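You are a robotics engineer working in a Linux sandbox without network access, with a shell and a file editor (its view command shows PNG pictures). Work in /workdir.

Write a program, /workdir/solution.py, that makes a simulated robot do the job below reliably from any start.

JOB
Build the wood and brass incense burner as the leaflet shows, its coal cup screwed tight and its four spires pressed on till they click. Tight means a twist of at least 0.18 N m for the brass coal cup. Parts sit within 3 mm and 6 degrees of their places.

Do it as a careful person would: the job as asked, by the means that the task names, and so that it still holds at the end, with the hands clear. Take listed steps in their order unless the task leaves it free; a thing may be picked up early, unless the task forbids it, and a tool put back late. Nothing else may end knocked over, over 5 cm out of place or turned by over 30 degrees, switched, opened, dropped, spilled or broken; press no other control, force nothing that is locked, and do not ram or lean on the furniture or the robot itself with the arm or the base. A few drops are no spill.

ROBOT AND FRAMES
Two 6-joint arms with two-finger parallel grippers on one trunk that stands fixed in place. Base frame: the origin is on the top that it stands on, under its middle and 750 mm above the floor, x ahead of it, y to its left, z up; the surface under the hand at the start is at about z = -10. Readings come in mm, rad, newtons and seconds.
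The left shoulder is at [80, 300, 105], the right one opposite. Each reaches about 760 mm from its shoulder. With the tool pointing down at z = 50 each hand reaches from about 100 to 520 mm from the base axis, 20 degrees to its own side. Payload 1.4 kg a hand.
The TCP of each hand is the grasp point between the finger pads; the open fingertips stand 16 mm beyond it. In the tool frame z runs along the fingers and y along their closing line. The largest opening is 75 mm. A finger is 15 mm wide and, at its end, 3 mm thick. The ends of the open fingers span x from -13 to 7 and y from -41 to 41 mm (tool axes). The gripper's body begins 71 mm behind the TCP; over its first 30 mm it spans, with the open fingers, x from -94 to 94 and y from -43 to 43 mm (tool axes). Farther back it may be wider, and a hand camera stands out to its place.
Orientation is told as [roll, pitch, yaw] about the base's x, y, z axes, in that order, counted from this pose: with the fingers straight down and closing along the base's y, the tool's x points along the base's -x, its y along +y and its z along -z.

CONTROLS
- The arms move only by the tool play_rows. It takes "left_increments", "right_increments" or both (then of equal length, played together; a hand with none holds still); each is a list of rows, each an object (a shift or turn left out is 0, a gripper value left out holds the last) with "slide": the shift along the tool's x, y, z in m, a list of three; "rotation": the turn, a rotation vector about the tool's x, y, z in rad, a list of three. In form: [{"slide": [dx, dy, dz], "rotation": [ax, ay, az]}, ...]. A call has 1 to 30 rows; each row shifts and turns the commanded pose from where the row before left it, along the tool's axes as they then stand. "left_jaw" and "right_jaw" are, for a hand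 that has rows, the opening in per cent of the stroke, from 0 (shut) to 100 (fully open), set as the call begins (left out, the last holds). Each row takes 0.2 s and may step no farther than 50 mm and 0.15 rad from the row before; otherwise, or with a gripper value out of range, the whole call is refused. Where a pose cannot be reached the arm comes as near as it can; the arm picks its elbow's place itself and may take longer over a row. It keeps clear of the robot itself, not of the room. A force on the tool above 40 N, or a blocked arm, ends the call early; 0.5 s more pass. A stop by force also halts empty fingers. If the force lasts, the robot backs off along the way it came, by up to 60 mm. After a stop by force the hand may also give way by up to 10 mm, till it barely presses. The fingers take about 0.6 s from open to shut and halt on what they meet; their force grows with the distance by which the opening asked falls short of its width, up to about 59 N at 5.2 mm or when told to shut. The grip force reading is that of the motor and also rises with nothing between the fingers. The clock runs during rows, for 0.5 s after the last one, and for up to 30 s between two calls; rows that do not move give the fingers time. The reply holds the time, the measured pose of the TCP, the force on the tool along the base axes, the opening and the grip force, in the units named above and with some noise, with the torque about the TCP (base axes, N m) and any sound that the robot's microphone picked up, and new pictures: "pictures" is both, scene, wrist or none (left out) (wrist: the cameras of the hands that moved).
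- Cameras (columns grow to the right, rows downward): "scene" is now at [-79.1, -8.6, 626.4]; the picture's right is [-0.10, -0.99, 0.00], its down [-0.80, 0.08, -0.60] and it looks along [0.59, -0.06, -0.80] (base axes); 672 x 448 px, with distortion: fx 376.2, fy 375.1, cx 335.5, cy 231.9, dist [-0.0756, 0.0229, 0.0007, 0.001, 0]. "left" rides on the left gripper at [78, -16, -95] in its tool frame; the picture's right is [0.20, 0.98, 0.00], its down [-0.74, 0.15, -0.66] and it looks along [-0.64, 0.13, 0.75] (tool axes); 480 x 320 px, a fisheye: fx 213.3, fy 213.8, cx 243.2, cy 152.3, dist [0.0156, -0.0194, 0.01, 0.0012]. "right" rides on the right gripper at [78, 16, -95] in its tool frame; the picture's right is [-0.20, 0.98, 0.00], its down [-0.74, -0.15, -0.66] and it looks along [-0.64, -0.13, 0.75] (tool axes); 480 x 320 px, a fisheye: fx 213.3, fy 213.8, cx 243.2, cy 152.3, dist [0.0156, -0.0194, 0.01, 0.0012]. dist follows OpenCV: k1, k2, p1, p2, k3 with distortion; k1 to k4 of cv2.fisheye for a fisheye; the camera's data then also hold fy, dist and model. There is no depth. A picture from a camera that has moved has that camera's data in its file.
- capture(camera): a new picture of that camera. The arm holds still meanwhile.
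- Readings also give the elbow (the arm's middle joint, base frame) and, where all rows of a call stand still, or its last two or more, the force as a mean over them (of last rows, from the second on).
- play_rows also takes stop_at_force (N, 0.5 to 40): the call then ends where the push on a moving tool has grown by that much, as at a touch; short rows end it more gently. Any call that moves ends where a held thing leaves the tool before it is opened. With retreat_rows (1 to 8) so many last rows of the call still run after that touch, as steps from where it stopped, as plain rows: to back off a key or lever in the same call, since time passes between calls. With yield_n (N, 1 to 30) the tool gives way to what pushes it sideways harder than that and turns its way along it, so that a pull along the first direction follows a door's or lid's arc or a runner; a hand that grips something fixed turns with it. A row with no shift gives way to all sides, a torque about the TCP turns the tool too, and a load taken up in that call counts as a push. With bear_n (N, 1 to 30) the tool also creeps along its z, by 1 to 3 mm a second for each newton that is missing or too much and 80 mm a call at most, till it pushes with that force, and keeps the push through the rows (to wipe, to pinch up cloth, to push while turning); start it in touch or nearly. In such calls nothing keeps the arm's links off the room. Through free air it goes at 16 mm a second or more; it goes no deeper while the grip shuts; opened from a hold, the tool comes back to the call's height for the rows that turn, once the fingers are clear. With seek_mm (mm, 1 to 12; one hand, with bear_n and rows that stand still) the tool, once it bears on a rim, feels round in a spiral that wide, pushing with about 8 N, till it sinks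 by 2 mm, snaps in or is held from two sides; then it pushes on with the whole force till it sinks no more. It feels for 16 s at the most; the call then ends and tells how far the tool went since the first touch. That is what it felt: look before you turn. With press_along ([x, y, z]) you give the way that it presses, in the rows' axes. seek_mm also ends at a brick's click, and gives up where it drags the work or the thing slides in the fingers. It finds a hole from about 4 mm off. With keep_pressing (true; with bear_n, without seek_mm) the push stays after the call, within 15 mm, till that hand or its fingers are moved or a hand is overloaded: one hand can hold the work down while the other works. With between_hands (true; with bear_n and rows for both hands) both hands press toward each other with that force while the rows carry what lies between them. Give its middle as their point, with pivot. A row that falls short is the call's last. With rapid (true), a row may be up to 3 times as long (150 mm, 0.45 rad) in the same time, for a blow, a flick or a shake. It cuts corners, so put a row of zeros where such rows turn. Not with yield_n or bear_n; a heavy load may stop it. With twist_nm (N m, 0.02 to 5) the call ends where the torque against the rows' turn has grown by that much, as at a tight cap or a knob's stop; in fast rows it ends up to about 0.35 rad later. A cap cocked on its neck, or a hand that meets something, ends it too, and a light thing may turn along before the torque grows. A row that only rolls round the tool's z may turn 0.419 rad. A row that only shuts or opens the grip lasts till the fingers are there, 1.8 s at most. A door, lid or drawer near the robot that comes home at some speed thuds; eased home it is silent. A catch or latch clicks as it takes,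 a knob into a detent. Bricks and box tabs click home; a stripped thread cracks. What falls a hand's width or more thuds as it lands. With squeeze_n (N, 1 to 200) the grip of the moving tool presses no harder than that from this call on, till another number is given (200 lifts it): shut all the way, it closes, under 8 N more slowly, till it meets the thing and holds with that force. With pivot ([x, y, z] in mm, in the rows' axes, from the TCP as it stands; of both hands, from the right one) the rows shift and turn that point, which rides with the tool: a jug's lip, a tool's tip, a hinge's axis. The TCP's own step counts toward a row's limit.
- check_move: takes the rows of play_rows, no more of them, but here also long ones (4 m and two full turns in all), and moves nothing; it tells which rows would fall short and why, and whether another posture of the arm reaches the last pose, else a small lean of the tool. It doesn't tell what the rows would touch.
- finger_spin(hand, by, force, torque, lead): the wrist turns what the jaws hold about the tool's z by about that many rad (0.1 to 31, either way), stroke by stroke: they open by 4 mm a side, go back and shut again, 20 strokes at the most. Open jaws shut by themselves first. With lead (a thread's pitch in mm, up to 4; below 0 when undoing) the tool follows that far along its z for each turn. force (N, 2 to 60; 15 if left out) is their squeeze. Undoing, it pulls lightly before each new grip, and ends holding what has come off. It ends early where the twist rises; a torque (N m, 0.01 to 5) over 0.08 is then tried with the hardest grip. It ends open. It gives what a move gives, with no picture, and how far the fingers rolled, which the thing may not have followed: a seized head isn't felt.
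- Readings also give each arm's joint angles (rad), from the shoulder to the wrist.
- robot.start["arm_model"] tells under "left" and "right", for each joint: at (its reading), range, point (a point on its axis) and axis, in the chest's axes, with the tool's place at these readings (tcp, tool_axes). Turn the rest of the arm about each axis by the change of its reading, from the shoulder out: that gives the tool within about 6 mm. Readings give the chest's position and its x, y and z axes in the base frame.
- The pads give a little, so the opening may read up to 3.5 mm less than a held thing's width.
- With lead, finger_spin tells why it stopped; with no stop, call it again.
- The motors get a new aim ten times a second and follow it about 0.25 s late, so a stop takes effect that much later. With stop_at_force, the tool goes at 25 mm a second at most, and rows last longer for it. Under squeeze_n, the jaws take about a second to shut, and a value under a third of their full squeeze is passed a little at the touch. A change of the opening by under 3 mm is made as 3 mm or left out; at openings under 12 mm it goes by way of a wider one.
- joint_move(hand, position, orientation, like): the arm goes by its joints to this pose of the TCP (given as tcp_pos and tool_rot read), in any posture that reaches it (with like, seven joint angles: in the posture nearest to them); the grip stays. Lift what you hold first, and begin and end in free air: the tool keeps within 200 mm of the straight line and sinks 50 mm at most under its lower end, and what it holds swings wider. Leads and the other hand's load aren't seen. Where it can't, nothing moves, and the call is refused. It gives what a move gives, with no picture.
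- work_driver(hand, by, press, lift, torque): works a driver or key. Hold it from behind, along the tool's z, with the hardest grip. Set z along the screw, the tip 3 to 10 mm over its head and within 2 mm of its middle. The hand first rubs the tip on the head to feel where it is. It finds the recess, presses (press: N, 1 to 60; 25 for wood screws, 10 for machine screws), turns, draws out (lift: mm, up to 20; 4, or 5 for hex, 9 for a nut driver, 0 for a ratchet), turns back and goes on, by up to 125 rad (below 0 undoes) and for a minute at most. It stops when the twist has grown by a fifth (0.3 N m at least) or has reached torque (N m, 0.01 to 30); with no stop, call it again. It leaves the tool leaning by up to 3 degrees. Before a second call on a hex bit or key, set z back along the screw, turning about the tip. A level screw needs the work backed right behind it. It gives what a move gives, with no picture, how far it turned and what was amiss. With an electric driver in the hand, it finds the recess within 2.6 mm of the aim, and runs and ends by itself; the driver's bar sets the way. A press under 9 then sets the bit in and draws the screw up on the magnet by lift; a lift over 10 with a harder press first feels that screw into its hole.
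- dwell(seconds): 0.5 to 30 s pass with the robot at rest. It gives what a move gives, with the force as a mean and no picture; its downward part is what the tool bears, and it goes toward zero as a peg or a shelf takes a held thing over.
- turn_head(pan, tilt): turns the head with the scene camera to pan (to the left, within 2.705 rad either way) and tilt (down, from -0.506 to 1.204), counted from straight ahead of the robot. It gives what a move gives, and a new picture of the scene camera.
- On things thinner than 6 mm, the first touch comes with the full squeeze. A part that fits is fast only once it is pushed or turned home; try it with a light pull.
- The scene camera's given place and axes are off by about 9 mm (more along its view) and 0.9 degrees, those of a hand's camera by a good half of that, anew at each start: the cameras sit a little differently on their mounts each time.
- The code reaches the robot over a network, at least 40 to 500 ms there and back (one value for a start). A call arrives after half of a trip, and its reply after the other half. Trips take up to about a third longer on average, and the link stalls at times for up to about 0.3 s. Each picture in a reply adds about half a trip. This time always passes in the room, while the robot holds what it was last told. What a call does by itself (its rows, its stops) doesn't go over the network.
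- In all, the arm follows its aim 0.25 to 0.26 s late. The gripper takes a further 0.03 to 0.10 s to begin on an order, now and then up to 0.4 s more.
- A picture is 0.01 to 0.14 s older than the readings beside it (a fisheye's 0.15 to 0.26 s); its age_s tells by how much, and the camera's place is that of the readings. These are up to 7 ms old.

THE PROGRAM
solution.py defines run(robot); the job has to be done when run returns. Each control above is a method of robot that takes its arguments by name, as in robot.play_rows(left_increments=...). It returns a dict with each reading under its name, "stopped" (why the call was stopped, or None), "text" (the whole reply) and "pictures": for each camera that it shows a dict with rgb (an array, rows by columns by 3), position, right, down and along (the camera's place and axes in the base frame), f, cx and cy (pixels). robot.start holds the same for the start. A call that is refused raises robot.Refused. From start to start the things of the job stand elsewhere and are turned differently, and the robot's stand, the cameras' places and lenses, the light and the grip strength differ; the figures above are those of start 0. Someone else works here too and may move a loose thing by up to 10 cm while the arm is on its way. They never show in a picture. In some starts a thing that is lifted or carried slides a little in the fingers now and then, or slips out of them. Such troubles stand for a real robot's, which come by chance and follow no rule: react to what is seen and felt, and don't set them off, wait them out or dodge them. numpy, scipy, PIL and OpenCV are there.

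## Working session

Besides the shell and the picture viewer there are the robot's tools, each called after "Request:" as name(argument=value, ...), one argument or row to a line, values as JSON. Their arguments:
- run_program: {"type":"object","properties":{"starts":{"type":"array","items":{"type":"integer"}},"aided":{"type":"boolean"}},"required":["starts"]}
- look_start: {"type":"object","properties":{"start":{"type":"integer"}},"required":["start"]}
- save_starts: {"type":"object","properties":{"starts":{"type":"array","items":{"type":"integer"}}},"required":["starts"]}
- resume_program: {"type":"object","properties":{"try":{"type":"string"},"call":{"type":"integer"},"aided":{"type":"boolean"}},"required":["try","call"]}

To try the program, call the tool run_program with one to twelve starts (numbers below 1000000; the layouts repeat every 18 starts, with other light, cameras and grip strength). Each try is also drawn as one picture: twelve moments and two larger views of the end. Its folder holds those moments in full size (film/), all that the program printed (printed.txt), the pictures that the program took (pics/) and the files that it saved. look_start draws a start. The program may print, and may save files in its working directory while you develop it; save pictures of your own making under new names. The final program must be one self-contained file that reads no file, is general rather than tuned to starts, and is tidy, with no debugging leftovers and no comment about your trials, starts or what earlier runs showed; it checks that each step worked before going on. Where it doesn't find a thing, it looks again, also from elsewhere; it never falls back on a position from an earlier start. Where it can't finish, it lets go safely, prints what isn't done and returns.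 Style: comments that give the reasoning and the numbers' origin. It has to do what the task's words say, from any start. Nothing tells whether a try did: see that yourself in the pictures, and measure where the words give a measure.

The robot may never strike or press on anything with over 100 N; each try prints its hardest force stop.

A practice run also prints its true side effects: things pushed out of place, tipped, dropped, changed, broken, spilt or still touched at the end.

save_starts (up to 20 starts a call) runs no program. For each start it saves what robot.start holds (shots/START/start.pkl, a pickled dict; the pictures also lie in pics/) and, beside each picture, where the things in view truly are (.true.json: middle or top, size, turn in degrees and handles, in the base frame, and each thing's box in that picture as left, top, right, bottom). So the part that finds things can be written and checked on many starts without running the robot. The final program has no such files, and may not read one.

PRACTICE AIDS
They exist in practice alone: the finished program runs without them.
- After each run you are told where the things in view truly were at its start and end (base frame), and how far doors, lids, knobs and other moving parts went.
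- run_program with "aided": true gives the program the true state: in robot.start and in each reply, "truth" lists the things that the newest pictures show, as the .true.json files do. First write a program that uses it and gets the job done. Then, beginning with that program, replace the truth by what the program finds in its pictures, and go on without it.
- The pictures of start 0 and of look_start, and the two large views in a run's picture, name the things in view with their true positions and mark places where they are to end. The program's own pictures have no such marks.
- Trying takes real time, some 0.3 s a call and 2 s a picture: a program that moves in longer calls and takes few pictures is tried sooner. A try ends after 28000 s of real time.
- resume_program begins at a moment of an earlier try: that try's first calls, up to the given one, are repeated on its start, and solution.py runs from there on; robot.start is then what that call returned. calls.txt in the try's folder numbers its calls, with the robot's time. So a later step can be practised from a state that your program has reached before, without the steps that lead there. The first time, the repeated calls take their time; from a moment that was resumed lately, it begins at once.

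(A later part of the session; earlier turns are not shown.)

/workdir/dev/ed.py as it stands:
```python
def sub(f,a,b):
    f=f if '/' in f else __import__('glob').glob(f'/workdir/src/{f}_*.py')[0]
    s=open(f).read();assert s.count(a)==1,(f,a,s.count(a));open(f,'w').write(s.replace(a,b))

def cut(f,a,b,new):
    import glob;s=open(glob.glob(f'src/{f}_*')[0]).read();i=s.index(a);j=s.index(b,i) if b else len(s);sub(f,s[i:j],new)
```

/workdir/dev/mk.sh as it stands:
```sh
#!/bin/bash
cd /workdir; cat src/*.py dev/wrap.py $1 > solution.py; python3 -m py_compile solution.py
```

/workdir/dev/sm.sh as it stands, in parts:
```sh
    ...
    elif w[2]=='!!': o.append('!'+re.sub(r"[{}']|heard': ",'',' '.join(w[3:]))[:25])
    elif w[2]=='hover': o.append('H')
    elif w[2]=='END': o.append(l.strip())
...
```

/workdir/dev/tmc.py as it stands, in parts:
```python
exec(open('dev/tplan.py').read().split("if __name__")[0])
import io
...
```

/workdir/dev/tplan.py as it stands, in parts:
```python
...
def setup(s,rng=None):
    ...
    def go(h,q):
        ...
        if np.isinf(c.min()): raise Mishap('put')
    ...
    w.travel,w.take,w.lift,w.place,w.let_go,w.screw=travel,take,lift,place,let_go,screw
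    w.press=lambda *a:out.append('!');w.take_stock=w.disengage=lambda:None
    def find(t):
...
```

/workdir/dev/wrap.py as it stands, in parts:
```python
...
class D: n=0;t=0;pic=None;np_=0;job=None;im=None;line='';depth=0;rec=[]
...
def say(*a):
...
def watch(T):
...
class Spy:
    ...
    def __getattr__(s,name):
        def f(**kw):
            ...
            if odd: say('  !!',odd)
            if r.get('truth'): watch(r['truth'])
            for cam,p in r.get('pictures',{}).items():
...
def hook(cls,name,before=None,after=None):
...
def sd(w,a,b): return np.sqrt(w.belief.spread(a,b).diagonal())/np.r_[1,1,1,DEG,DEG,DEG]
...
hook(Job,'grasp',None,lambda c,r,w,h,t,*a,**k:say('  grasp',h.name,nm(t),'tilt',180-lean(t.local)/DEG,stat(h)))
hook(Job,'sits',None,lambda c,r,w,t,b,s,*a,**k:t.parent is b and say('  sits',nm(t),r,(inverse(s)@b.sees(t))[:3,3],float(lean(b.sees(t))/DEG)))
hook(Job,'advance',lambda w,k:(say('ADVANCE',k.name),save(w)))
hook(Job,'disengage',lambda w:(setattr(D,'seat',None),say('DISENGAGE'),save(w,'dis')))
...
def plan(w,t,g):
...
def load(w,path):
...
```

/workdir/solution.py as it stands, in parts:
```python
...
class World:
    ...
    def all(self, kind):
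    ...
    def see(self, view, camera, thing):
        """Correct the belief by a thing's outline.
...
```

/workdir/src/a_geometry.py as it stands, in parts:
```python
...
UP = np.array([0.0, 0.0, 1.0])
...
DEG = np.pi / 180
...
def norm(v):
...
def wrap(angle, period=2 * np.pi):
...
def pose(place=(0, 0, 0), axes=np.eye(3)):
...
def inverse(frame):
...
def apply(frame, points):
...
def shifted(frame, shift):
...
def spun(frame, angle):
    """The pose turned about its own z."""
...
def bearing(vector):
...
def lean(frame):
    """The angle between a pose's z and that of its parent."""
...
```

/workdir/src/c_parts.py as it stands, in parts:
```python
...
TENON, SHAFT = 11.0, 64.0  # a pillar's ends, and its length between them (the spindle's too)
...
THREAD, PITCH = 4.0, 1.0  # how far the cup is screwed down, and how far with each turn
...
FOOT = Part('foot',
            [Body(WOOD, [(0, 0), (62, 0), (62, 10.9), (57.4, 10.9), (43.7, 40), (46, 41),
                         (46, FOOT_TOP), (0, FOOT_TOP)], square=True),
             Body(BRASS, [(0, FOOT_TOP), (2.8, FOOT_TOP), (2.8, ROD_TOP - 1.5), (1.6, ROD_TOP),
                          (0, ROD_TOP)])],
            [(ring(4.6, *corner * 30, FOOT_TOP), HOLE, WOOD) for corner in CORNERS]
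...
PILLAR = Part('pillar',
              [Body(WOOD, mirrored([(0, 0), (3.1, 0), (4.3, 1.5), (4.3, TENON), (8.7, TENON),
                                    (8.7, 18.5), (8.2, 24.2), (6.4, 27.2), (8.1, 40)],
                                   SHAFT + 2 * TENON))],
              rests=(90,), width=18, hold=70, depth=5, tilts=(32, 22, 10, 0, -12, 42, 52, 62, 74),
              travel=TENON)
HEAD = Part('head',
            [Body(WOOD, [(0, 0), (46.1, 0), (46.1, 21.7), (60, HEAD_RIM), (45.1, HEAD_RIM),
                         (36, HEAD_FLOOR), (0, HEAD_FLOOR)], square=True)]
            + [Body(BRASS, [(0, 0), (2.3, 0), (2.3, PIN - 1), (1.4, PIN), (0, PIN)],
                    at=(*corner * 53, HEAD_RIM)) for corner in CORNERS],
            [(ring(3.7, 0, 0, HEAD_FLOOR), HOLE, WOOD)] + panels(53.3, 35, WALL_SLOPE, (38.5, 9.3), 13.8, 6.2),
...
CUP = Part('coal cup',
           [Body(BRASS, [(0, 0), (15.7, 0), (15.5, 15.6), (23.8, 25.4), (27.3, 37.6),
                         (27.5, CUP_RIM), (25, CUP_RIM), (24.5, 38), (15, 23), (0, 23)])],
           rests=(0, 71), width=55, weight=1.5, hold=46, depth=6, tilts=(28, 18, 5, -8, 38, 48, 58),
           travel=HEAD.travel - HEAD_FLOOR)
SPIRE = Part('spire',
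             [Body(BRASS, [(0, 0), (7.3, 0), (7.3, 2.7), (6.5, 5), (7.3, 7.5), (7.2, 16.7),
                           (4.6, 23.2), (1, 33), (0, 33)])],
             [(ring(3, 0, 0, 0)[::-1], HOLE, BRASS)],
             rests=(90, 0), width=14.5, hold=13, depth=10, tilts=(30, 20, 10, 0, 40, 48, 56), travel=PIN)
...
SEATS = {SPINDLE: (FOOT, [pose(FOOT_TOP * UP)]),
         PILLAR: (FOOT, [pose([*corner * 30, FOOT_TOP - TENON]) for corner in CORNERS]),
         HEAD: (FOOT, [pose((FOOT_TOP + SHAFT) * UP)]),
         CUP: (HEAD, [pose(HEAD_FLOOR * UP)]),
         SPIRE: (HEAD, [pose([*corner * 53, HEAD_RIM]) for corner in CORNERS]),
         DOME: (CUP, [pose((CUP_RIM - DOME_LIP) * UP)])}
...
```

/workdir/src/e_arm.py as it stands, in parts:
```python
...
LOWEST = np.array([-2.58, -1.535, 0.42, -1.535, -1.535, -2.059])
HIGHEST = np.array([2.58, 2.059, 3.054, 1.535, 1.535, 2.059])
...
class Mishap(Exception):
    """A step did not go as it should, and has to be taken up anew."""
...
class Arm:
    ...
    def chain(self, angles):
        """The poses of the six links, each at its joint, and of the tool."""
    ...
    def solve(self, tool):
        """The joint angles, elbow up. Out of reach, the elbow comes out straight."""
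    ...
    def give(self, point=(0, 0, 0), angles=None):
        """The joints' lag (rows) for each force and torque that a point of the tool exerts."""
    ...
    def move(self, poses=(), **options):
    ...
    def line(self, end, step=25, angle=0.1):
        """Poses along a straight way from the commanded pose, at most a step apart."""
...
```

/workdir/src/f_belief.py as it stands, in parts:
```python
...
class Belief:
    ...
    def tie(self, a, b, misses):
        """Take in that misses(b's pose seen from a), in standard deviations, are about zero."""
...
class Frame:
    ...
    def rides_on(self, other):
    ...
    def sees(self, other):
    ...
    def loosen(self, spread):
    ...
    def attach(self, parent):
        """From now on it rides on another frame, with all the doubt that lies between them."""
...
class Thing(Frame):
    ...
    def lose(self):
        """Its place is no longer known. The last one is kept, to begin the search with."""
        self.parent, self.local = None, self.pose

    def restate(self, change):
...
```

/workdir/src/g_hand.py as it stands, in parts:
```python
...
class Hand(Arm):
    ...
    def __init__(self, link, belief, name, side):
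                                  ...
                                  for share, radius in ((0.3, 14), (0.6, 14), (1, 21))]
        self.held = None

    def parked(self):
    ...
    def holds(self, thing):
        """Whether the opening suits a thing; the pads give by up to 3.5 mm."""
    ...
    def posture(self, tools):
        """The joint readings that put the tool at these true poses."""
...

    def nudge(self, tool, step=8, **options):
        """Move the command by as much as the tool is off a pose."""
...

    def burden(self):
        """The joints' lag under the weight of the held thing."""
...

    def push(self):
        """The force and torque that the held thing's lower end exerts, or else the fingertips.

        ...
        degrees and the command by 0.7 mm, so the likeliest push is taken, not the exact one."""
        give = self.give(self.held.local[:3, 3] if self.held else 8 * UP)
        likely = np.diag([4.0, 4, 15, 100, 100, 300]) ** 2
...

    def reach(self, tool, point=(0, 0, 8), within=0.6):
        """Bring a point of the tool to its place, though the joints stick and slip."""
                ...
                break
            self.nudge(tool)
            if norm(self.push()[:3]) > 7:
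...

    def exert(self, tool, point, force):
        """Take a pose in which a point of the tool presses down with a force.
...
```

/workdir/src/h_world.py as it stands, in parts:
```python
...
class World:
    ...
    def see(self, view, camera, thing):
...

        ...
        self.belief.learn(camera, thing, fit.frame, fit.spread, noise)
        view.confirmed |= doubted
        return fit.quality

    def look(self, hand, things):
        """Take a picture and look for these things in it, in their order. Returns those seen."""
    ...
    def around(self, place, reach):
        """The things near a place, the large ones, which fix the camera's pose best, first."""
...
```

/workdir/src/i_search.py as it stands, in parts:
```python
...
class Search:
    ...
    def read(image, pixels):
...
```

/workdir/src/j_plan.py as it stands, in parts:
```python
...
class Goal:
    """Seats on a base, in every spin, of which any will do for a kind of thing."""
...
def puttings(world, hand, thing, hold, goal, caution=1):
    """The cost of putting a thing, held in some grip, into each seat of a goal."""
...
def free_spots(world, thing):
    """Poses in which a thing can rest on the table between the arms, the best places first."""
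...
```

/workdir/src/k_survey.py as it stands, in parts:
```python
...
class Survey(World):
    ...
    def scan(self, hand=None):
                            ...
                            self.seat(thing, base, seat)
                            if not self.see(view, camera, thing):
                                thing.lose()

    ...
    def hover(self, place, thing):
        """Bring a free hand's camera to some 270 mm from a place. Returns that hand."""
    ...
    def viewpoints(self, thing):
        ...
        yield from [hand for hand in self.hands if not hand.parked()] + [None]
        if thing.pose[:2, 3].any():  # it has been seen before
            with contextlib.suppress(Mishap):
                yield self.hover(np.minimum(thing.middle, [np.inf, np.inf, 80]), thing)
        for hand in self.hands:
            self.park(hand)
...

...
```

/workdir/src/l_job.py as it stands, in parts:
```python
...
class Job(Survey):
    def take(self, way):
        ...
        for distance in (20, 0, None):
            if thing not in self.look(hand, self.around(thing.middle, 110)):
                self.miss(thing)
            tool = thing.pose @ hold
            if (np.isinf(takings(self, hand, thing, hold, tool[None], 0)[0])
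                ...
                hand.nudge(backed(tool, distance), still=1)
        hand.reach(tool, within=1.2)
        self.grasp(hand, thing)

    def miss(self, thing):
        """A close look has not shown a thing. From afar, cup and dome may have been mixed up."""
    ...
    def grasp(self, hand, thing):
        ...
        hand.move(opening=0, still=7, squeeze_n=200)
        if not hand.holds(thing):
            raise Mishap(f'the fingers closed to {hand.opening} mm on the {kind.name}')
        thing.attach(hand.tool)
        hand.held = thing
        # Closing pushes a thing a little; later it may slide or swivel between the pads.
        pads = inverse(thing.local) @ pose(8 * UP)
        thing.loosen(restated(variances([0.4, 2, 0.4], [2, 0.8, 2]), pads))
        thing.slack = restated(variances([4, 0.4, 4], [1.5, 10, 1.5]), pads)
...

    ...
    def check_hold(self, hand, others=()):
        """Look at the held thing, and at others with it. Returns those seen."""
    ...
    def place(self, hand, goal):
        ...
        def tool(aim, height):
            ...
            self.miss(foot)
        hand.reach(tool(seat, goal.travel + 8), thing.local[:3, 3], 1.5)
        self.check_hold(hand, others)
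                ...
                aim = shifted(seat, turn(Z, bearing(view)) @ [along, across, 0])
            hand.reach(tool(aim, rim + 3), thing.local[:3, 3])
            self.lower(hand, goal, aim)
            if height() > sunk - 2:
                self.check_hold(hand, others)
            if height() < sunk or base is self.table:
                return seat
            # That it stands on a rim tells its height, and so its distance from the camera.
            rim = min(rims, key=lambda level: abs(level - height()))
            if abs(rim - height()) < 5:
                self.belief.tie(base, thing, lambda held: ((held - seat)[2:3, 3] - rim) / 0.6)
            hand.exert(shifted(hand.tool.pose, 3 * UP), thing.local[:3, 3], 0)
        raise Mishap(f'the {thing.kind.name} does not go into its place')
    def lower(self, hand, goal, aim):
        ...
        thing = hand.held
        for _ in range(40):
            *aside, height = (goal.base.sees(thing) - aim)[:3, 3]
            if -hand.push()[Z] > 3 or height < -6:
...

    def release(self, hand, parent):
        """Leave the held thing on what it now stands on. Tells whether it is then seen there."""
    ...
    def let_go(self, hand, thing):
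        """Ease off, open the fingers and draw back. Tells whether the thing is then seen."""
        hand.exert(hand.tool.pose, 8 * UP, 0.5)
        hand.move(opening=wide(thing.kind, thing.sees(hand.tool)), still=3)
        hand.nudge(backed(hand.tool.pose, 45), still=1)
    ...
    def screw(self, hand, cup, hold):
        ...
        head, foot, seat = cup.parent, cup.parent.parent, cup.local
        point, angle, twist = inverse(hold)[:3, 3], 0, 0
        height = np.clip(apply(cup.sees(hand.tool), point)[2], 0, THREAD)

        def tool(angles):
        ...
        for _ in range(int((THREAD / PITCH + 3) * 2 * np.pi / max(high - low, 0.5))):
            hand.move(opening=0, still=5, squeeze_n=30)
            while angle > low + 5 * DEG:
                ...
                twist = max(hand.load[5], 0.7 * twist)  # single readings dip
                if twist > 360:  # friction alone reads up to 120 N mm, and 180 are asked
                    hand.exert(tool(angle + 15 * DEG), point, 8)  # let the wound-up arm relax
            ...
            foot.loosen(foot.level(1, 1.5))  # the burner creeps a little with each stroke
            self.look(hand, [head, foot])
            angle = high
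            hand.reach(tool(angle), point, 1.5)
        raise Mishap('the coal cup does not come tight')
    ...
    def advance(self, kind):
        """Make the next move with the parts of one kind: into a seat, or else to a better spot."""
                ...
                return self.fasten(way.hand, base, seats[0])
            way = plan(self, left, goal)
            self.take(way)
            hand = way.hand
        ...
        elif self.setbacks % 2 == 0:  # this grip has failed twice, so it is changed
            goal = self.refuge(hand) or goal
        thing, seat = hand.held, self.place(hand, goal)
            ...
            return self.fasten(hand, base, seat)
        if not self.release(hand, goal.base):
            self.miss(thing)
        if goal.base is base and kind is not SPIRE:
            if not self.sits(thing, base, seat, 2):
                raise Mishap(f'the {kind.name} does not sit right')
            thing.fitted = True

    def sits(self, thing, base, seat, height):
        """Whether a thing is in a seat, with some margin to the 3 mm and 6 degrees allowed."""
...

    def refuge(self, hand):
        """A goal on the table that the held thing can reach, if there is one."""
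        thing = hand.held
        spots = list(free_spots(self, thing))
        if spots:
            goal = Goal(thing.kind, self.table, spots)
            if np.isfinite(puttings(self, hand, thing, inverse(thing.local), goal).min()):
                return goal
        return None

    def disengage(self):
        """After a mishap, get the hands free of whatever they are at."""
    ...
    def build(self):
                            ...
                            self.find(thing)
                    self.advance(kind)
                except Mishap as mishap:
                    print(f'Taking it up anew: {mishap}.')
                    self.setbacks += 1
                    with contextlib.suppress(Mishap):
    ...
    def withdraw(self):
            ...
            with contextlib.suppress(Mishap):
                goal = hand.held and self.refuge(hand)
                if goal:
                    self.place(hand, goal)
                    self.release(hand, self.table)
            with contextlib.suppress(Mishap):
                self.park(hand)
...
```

```bash
cd /workdir && cat src/i_search.py
```

```text
# --------------------------------------------------------------------------------------
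# Search: finding things on the table by their colours and silhouettes.
# --------------------------------------------------------------------------------------

# A tint is the pair of logarithms of red over green and green over blue. The table's stays
# under 0.12, in shadow too. Each material's points its own way, within these degrees.
HUES = {RED: (-5, 14), WOOD: (-30, 38), BEECH: (54, 58), BRASS: (65, 82)}
Sighting = collections.namedtuple('Sighting', 'score thing frame')


class Search:
    """Goes over one picture for the things whose places are not known."""

    def __init__(self, world, view, camera):
        self.world, self.view, self.camera = world, view, camera
        tint = -np.diff(np.log(view.colour + 0.04))
        self.hue, self.depth = bearing(tint) / DEG, norm(tint)
        self.mask()

    def mask(self):
        """Make the maps to match against. What arms or known things cover has no say in them."""
        grid = np.mgrid[:self.view.size[0]:2, :self.view.size[1]:2].T + 0.5
        pixels = grid.reshape(-1, 2)
        owner = trace(self.world.scene(self.camera), self.view.rays(pixels))[2]
        free = ((owner < 0) & self.view.shows(pixels, 0)).reshape(grid.shape[:2])
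        self.free = cv2.erode(cv2.resize(free.astype(np.float32), self.view.size), None)
        # Dark wood pales where it shines, and the table has light stains: light needs more tint.
        light = self.view.colour[..., 1]
        self.coloured = (self.free * (abs(self.hue - 25) < 75)
                         * np.clip(self.depth / 0.12 / (0.3 + light) - 1, 0, 1))
        self.bare = self.free * (self.depth < 0.2) * (light > DARK)
        # A pixel votes 1 for its own material and about 0 for another. The table votes -1,
        # but a grey that is too dark for it may be sheen on wood, and abstains.
        pale = (self.free - self.coloured) * np.clip((light - 0.3) / 0.15, 0, 1)
        self.votes = {}
        for material, hues in HUES.items():
            likeness = np.exp(-((self.hue - np.clip(self.hue, *hues)) / 11) ** 2)
            self.votes[material] = self.coloured * (1.1 * likeness - 0.1) - pale

    def pixels(self, points):
        """Where points, given in the table's frame, appear."""
        return self.view.pixels(apply(self.camera.sees(self.world.table), points))

    @staticmethod
    def read(image, pixels):
        return cv2.remap(image.astype(np.float32), pixels.astype(np.float32), None, cv2.INTER_LINEAR)

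    def patches(self, image, height, radius, count=8):
        """The places in reach where a map, laid flat at a height, has a patch of some size."""
        x, y = np.mgrid[-200:900:4, -900:900:4]
        places = np.stack([x, y, np.full(x.shape, height)], -1)
        flat, bare = (self.read(each, self.pixels(places)) for each in (image, self.bare))
        peaks = cv2.GaussianBlur(flat, (0, 0), radius / 6) - cv2.GaussianBlur(flat, (0, 0), radius / 3)
        found = ((peaks == ndimage.maximum_filter(peaks, 7)) & (peaks > 0.05)
                 & (cv2.GaussianBlur(bare, (0, 0), radius / 2) > 0.25)
                 & (np.hypot(x - 60, abs(y) - 300) < 750))
        return places[found][np.argsort(-peaks[found])[:count]]

    def find_leaflet(self, leaflet):
        """Its pictures are darker than the paper 45 mm to either side of each. It has to be
        found before the parts, or they might be taken for them."""
        best, most = None, 0.17
        offsets = np.mgrid[-20:21:5, -20:21:5, :1].reshape(3, -1, 1).transpose(1, 2, 0)
        for place in self.patches(self.coloured, LEAFLET_PRINT[0, 2], 35, 30):
            axes = turn(Z, bearing(place) + np.arange(-150, -29, 3) * DEG)
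            frames = (pose(place + offsets, axes) @ pose(-LEAFLET_PRINT[0])).reshape(-1, 4, 4)
            left, *inked, right = (self.read(self.view.colour[..., 2], self.pixels(
                apply(frames, LEAFLET_PRINT + [x, 0, 0]))) for x in (-45, -12, 0, 12, 45))
            scores = np.clip(np.minimum(left, right) - inked, 0, 0.4).mean((0, 2))
            if scores.max() > most:
                best, most = frames[scores.argmax()], scores.max()
        if best is not None:
            self.adopt(leaflet, best)

    def match(self, thing, frame):
        """Slide the silhouette of a thing, with all that it carries, to where it fits best."""
        seen = self.camera.sees(self.world.table) @ frame
        family = [(other.kind, seen @ thing.sees(other)) for other in self.world.stock
                  if other.rides_on(thing)]
        corners = np.vstack([self.view.pixels(apply(at, kind.skin)) for kind, at in family])
        low, high = corners.min(0), corners.max(0)
        step = max(0.7, (high - low).max() / 32)
        size = ((high - low) / step).astype(int)
        grid = low + step * np.mgrid[-16:size[0] + 17, -16:size[1] + 17].T
        inner = grid[9:-9, 9:-9]
        _, material, owner = (a.reshape(inner.shape[:2]) for a in trace(
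            [(kind.shape, at) for kind, at in family], self.view.rays(inner.reshape(-1, 2))))
        gap = ndimage.distance_transform_edt(owner < 0)
        inside, rim = gap == 0, (gap > 1.5 / step) & (gap < 5.5)

        def total(image, where):
            return cv2.matchTemplate(self.read(image, grid), where.astype(np.float32), cv2.TM_CCORR)

        scores = (sum(total(self.votes[m], material == m) for m in np.unique(material[inside]))
                  - total(self.coloured, rim) / 2)
        best = np.unravel_index(scores.argmax(), scores.shape)
        shown = total(self.free, inside)[best]
        # It has to be mostly in view, of the right colours, and mostly surrounded by our table.
        if (shown <= 0.7 * inside.sum() or scores[best] < 0.3 * shown
                or total(self.bare, rim)[best] < 0.55 * rim.sum()):
            return None
        middle = apply(frame, thing.kind.body.middle)
        eye = self.world.table.sees(self.camera)
        ray = eye[:3, :3] @ self.view.rays([self.pixels(middle) + step * np.subtract(best[::-1], 9)])[0]
        distance = (middle[2] - eye[2, 3]) / ray[2]
        return Sighting(scores[best] * (step * distance / self.view.focal[0]) ** 2, thing,
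                        shifted(frame, eye[:3, 3] + distance * ray - middle))

    def sightings(self, thing):
        kind, table, scene = thing.kind, self.camera.sees(self.world.table), self.world.scene(self.camera)
        for rest in kind.rests:
            headings = SPINS[::2] if rest else SPINS[:6] if kind.body.square else SPINS[:1]
            # A square thing is taken to have turned least, so that its load stays where it is.
            frames = kind.resting(rest, bearing(thing.local[:3, 0]) + headings - 45 * DEG)
            height = apply(frames[0], kind.body.middle)[2]
            for place in self.patches(np.maximum(self.votes[kind.body.material], 0), height,
                                      0.6 * kind.body.extent):
                found = [self.match(thing, frame) for frame in shifted(frames, place * [1, 1, 0])]
                # Silhouettes of kindred shapes differ by a tenth, so the edges have a say too.
                for score, _, frame in sorted(filter(None, found), key=lambda s: -s.score)[:3]:
                    spread = restated(variances([4, 4, 0.5], [0.5, 0.5, 10]),
                                      inverse(frame) @ pose(apply(frame, kind.body.middle)))
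                    fit = Fit(self.view, [(kind.shape, table @ frame)] + scene, spread)
                    yield Sighting(score * (0.3 + fit.quality) * (1 if rest == kind.rests[0] else 0.8),
                                   thing, frame)

    def find_parts(self):
        """Give each patch to the kind that explains most of it."""
        lost = {thing.kind: thing for thing in self.world.stock
                if not thing.parent and thing.kind is not LEAFLET}
        sightings = [sighting for thing in lost.values() for sighting in self.sightings(thing)]
        count = len(self.world.things)
        for _, like, frame in sorted(sightings, key=lambda sighting: -sighting.score):
            thing = next((thing for thing in self.world.all(like.kind) if not thing.parent), None)
            # The patch may be taken by now, and each find corrects the camera's pose a little.
            sighting = thing and self.match(thing, frame)
            if sighting:
                self.adopt(thing, sighting.frame)
        if len(self.world.things) > count:  # that may have freed the outline of a neighbour
            self.find_parts()

    def adopt(self, thing, frame):
        """Put a thing on the table where the picture shows it, unless its edges disagree."""
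        world, last = self.world, thing.local
        thing.put(world.table, frame, variances(0.15, 0.15))
        thing.loosen(thing.level(50, 30))
        thing.slack = thing.level(10, 8)
        shown, weights = self.camera.sees(thing), np.linalg.cholesky(inverse(thing.level(3, 8, 50))).T
        world.belief.tie(self.camera, thing, lambda seen: weights @ motion(shown, seen))
        if world.see(self.view, self.camera, thing) == 0:
            thing.parent, thing.local = None, last
        self.mask()
```

```bash
cd /workdir && grep -n "def spun" -A4 src/a_geometry.py; python3 - <<'E'
exec(open('dev/ed.py').read())
cut('g',"    def nudge(self","    def burden",'''    def nudge(self, tool, step=8, ease=0, **options):
        """Move the command by as much as the tool is off a pose, and ease a share of any
        sideways push."""
        angles = (self.solve(self.command) + self.posture(tool) - self.solve(self.read)
                  - ease * self.give(self.tip())[:, :2] @ self.push()[:2])
        angles = np.clip(angles, LOWEST - 0.1 * np.eye(6)[2], HIGHEST)
        self.move(self.line(self.chain(angles)[-1], step), **options)

    def tip(self):
        """The held thing's lower end, or else the fingertips, in the tool's frame."""
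        return self.held.local[:3, 3] if self.held else 8 * UP

''')
sub('g','"""The force and torque that the held thing\'s lower end exerts, or else the fingertips.','"""The force and torque that the tip exerts.')
sub('g',"give = self.give(self.held.local[:3, 3] if self.held else 8 * UP)","give = self.give(self.tip())")
cut('g',"    def reach(self","            self.nudge(tool)",'''    def reach(self, tool, point, within=(0.6, 0.6, 1)):
        """Bring a point of the tool to its place, though the joints stick and slip."""
        for _ in range(8):
            if norm((apply(tool, point) - apply(self.tool.pose, point)) / within) < 1:
                break
''')
sub('g',"        self.held = None\n","        self.held = self.origin = None  # the thing in it, and where that was taken from\n")
sub('h',"view.confirmed |= doubted","view.confirmed |= doubted | {thing}")
sub('k',"if not self.see(view, camera, thing):\n                                thing.lose()","if (self.see(view, camera, thing) or 0) < 0.6:\n                                thing.lose()")
sub('k',"""        if thing.pose[:2, 3].any():  # it has been seen before
            with contextlib.suppress(Mishap):
                yield self.hover(np.minimum(thing.middle, [np.inf, np.inf, 80]), thing)
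""","""        if thing.pose[:2, 3].any():  # it has been seen before: under that place, and on the burner
            burner = [other.middle for other in self.things if other.rides_on(*self.all(FOOT))]
            for place in [thing.middle * [1, 1, 0] + 60 * UP] + sorted(burner, key=UP.dot)[-1:]:
                with contextlib.suppress(Mishap):
                    yield self.hover(place, thing)
""")
sub('l',"""            if thing not in self.look(hand, self.around(thing.middle, 110)):
                self.miss(thing)
""","""            # Brass may melt into what it mirrors. In a seat, or this near, it is felt for.
            if not any(map(thing.rides_on, self.look(hand, self.around(thing.middle, 110)))) and distance is not None:
                self.miss(thing)
""")
sub('l',"hand.reach(tool, within=1.2)","hand.reach(tool, hand.tip(), (1.2, 1.2, 2))")
sub('l',"""        if not hand.holds(thing):
            raise Mishap(f'the fingers closed to {hand.opening} mm on the {kind.name}')
        thing.attach(hand.tool)
        hand.held = thing
""","""        if not hand.holds(thing):
            if hand.opening < 5:
                self.miss(thing)
            raise Mishap(f'the fingers closed to {hand.opening} mm on the {kind.name}')
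        hand.held, hand.origin = thing, Goal(kind, thing.parent, [thing.local])
        thing.attach(hand.tool)
""")
sub('l',"hand.reach(tool(seat, goal.travel + 8), thing.local[:3, 3], 1.5)","hand.reach(tool(seat, goal.travel + 8), hand.tip(), (1.5, 1.5, 2.5))")
sub('l',"hand.reach(tool(aim, rim + 3), thing.local[:3, 3])","hand.reach(tool(aim, rim + 4), hand.tip(), (0.6, 0.6, 2))")
sub('l',"""            if height() < sunk or base is self.table:
                return seat
""","""            if height() < sunk or base is self.table:
                if thing.kind is PILLAR and base is not self.table:
                    self.straighten(hand, base, seat, others)
                return seat
""")
sub('l',"""            hand.exert(shifted(hand.tool.pose, 3 * UP), thing.local[:3, 3], 0)""","""            hand.exert(shifted(hand.tool.pose, 4 * UP), hand.tip(), 0)""")
sub('l',"""            if height() > sunk - 2:
                self.check_hold""","""            if height() > sunk - 2:
                thing.loosen(thing.slack / 100)  # a knock on its end swivels it
                self.check_hold""")
cut('l',"        for _ in range(40):\n            *aside","    def release",'''        floor = 1.5 if thing.kind is PILLAR and goal.base is not self.table else -6
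        for _ in range(40):
            *aside, height = (goal.base.sees(thing) - aim)[:3, 3]
            if -hand.push()[Z] > 3 or height < floor:
                break
            guided = height < goal.travel - 3  # once it is in, its hole knows best where it belongs
            step = np.clip(height - 4 - TENON * (thing.kind is HEAD), 3, 15) if guided else 2.5
            place = [*np.multiply(aside, 0.6 * guided), height - step]
            hand.nudge(goal.base.pose @ shifted(aim, place) @ inverse(thing.local), step / 3 + 0.3,
                       ease=0.5 * (guided or -hand.push()[Z] > 2))

    def straighten(self, hand, base, seat, others):
        """Stand the held pillar upright. At 1.5 degrees it jams in its socket, and would jump
        out when let go."""
        pillar = hand.held
        for _ in range(5):
            # With its end known to be in the socket, the picture tells its lean by its top.
            pillar.loosen(pillar.slack / 50)
            hand.linkage.loosen(hand.linkage.slack / 40)
            self.belief.tie(base, pillar, lambda held: (held - seat)[:2, 3] / 0.3)
            self.check_hold(hand, others)
            off = inverse(seat) @ base.sees(pillar)
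            if lean(off) < 0.5 * DEG:
                break
            upright = base.pose @ spun(seat, bearing(off[:3, 0])) @ pose(max(off[2, 3], 1.5) * UP)
            hand.reach(upright @ inverse(pillar.local), 5 * UP, (0.4, 0.4, 2.5))

''')
sub('l',"""        hand.exert(hand.tool.pose, 8 * UP, 0.5)
""","""        if norm(hand.push()[:3]) > 2.5:
            hand.exert(hand.tool.pose, hand.tip(), 0.5)
""")
cut('l',"        point, angle, twist = ","        height = np.clip","        point, angle, twist = inverse(hold)[:3, 3], 0, 0\n")
cut('l',"            hand.move(opening=0, still=5, squeeze_n=30)","                if twist > 360",'''            hand.move(opening=0, still=5)
            while angle > low + 5 * DEG:
                step = min((6 if twist > 150 else 22) * DEG, angle - low)
                angle, height = angle - step, height - PITCH * step / (2 * np.pi)
                # The foot stays put against 23 N mm for each newton of its weight and the push.
                hand.exert(tool(angle), point, 14 if twist > 150 else 9)
                twist = max(hand.load[5], 0.9 * twist)  # single readings dip
''')
sub('l',"""            self.look(hand, [head, foot])
            angle = high
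            hand.reach(tool(angle), point, 1.5)""","""            if not (self.look(hand, [head, foot]) or self.look(None, [foot, head])):
                self.miss(foot)
            angle = high
            hand.reach(tool(angle), point, (1.5, 1.5, 2.5))""")
sub('l',"""        if not self.release(hand, goal.base):
            self.miss(thing)
""","""        if not self.release(hand, goal.base) and not (kind is SPIRE and goal.base is base):
            self.miss(thing)
""")
sub('l',"""            way = plan(self, left, goal)
""","""            if kind not in (CUP, SPIRE) and self.settled(left[0]):
                return
            way = plan(self, left, goal)
""")
sub('l',"""        if goal.base is base and kind is not SPIRE:
            if not self.sits(thing, base, seat, 2):
                raise Mishap(f'the {kind.name} does not sit right')
            thing.fitted = True
""","""        if goal.base is base and kind is not SPIRE and not self.settled(thing):
            raise Mishap(f'the {kind.name} does not sit right')

    def settled(self, thing):
        \"\"\"Count a thing that needs no fastening as fitted if it sits in one of its seats.\"\"\"
        kind, seats = SEATS[thing.kind]
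        thing.fitted = any(self.sits(thing, *self.all(kind), seat, 2) for seat in seats)
        return thing.fitted

    def inspect(self):
        \"\"\"Before the head hides them, make sure that all the pillars are still standing.\"\"\"
        foot, = self.all(FOOT)
        burner = [thing for thing in self.stock if thing.rides_on(foot)]
        seen = self.look(self.hover(foot.middle + 60 * UP, None), burner) + self.look(None, burner)
        for thing in [foot] + self.all(PILLAR):
            if thing not in seen:
                self.miss(thing)
""")
sub('f',"        self.parent, self.local = None, self.pose\n","        self.parent, self.local, self.fitted = None, self.pose, False\n")
sub('l',"goal = self.refuge(hand) or goal","goal = self.refuge(hand)")
cut('l',"    def refuge","    def disengage",'''    def refuge(self, hand):
        """Where to set the held thing down: back in the seat it came from, or on the table."""
        thing, goals = hand.held, [hand.origin]
        spots = list(free_spots(self, thing))
        if spots:
            goals.insert(hand.origin.base is not self.table, Goal(thing.kind, self.table, spots))
        return min(goals, key=lambda goal: np.isinf(
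            puttings(self, hand, thing, inverse(thing.local), goal, 0).min()))

''')
sub('l',"""                    self.advance(kind)
""","""                    self.advance(kind)
                    if kind is PILLAR and all(thing.fitted for thing in parts):
                        self.inspect()
""")
sub('l',"""                goal = hand.held and self.refuge(hand)
                if goal:
                    self.place(hand, goal)
                    self.release(hand, self.table)
""","""                if hand.held:
                    goal = self.refuge(hand)
                    self.place(hand, goal)
                    self.release(hand, goal.base)
""")
sub('dev/wrap.py',"hook(Job,'advance'","""def b_ch(w,h,*a):
    return D.str
def a_ch(c,r,w,h,*a):
    if c: o=inverse(c[1])@c[0].sees(h.held);say('  upright?',o[:3,3],float(lean(o)/DEG),'sd',sd(w,c[0],h.held),'push',h.push()[:3],'true',[(t['centre'][2],t['tilt']) for t in D.last if 'pillar' in t['name'] and norm(h.held.middle-t['centre'])<25])
D.str=None;D.last=[]
hook(Job,'straighten',lambda w,h,b,s,o:setattr(D,'str',(b,s)),lambda *a:setattr(D,'str',None))
hook(Job,'check_hold',b_ch,a_ch)
hook(Job,'advance'""")
sub('dev/wrap.py',"if r.get('truth'): watch(r['truth'])","if r.get('truth'): watch(r['truth']);D.last=r['truth']")
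sub('dev/wrap.py',"t.parent is b and say('  sits'","t.parent is b and norm((inverse(s)@b.sees(t))[:2,3])<20 and say('  sits'")
sub('dev/tplan.py',"w.take_stock=w.disengage=lambda:None","w.take_stock=w.disengage=w.inspect=lambda:None")
sub('dev/sm.sh',"    elif w[2]=='hover'","    elif w[2]=='upright?': o.append('u'+re.search(r'\\] ([\\d.]+) sd',l)[1][:3]+'/'+''.join(re.findall(r', (\\d+)',l.split('true')[1])))\n    elif w[2]=='hover'")
E
grep -n "squeeze" src/*.py; dev/mk.sh; OMP_NUM_THREADS=1 python3 dev/tplan.py 0
```

```text
82:def spun(frame, angle):
83-    """The pose turned about its own z."""
84-    return frame @ pose(axes=turn(Z, angle))
85-
86-
src/l_job.py:41:        hand.move(opening=0, still=7, squeeze_n=200)
0 legs 1.8 t 4.8 gaps [27. 33. -4.] 19s [ 413. -102.] spinR0.1 pillR1.0 pillR0.2 pillR0.1 pillL0.0 headR0.2 cupR1.1 (130) spirL1.2 spirL2.5 ! spirL1.3 spirR3.3 ! spirL1.8 spirR2.8 ! spirL2.6 spirR2.5 ! domeR0.1 
```

```bash
cd /workdir && sed -i 's/, still=7, squeeze_n=200/, still=7/' src/l_job.py && dev/mk.sh
```

```text
(no output)
```

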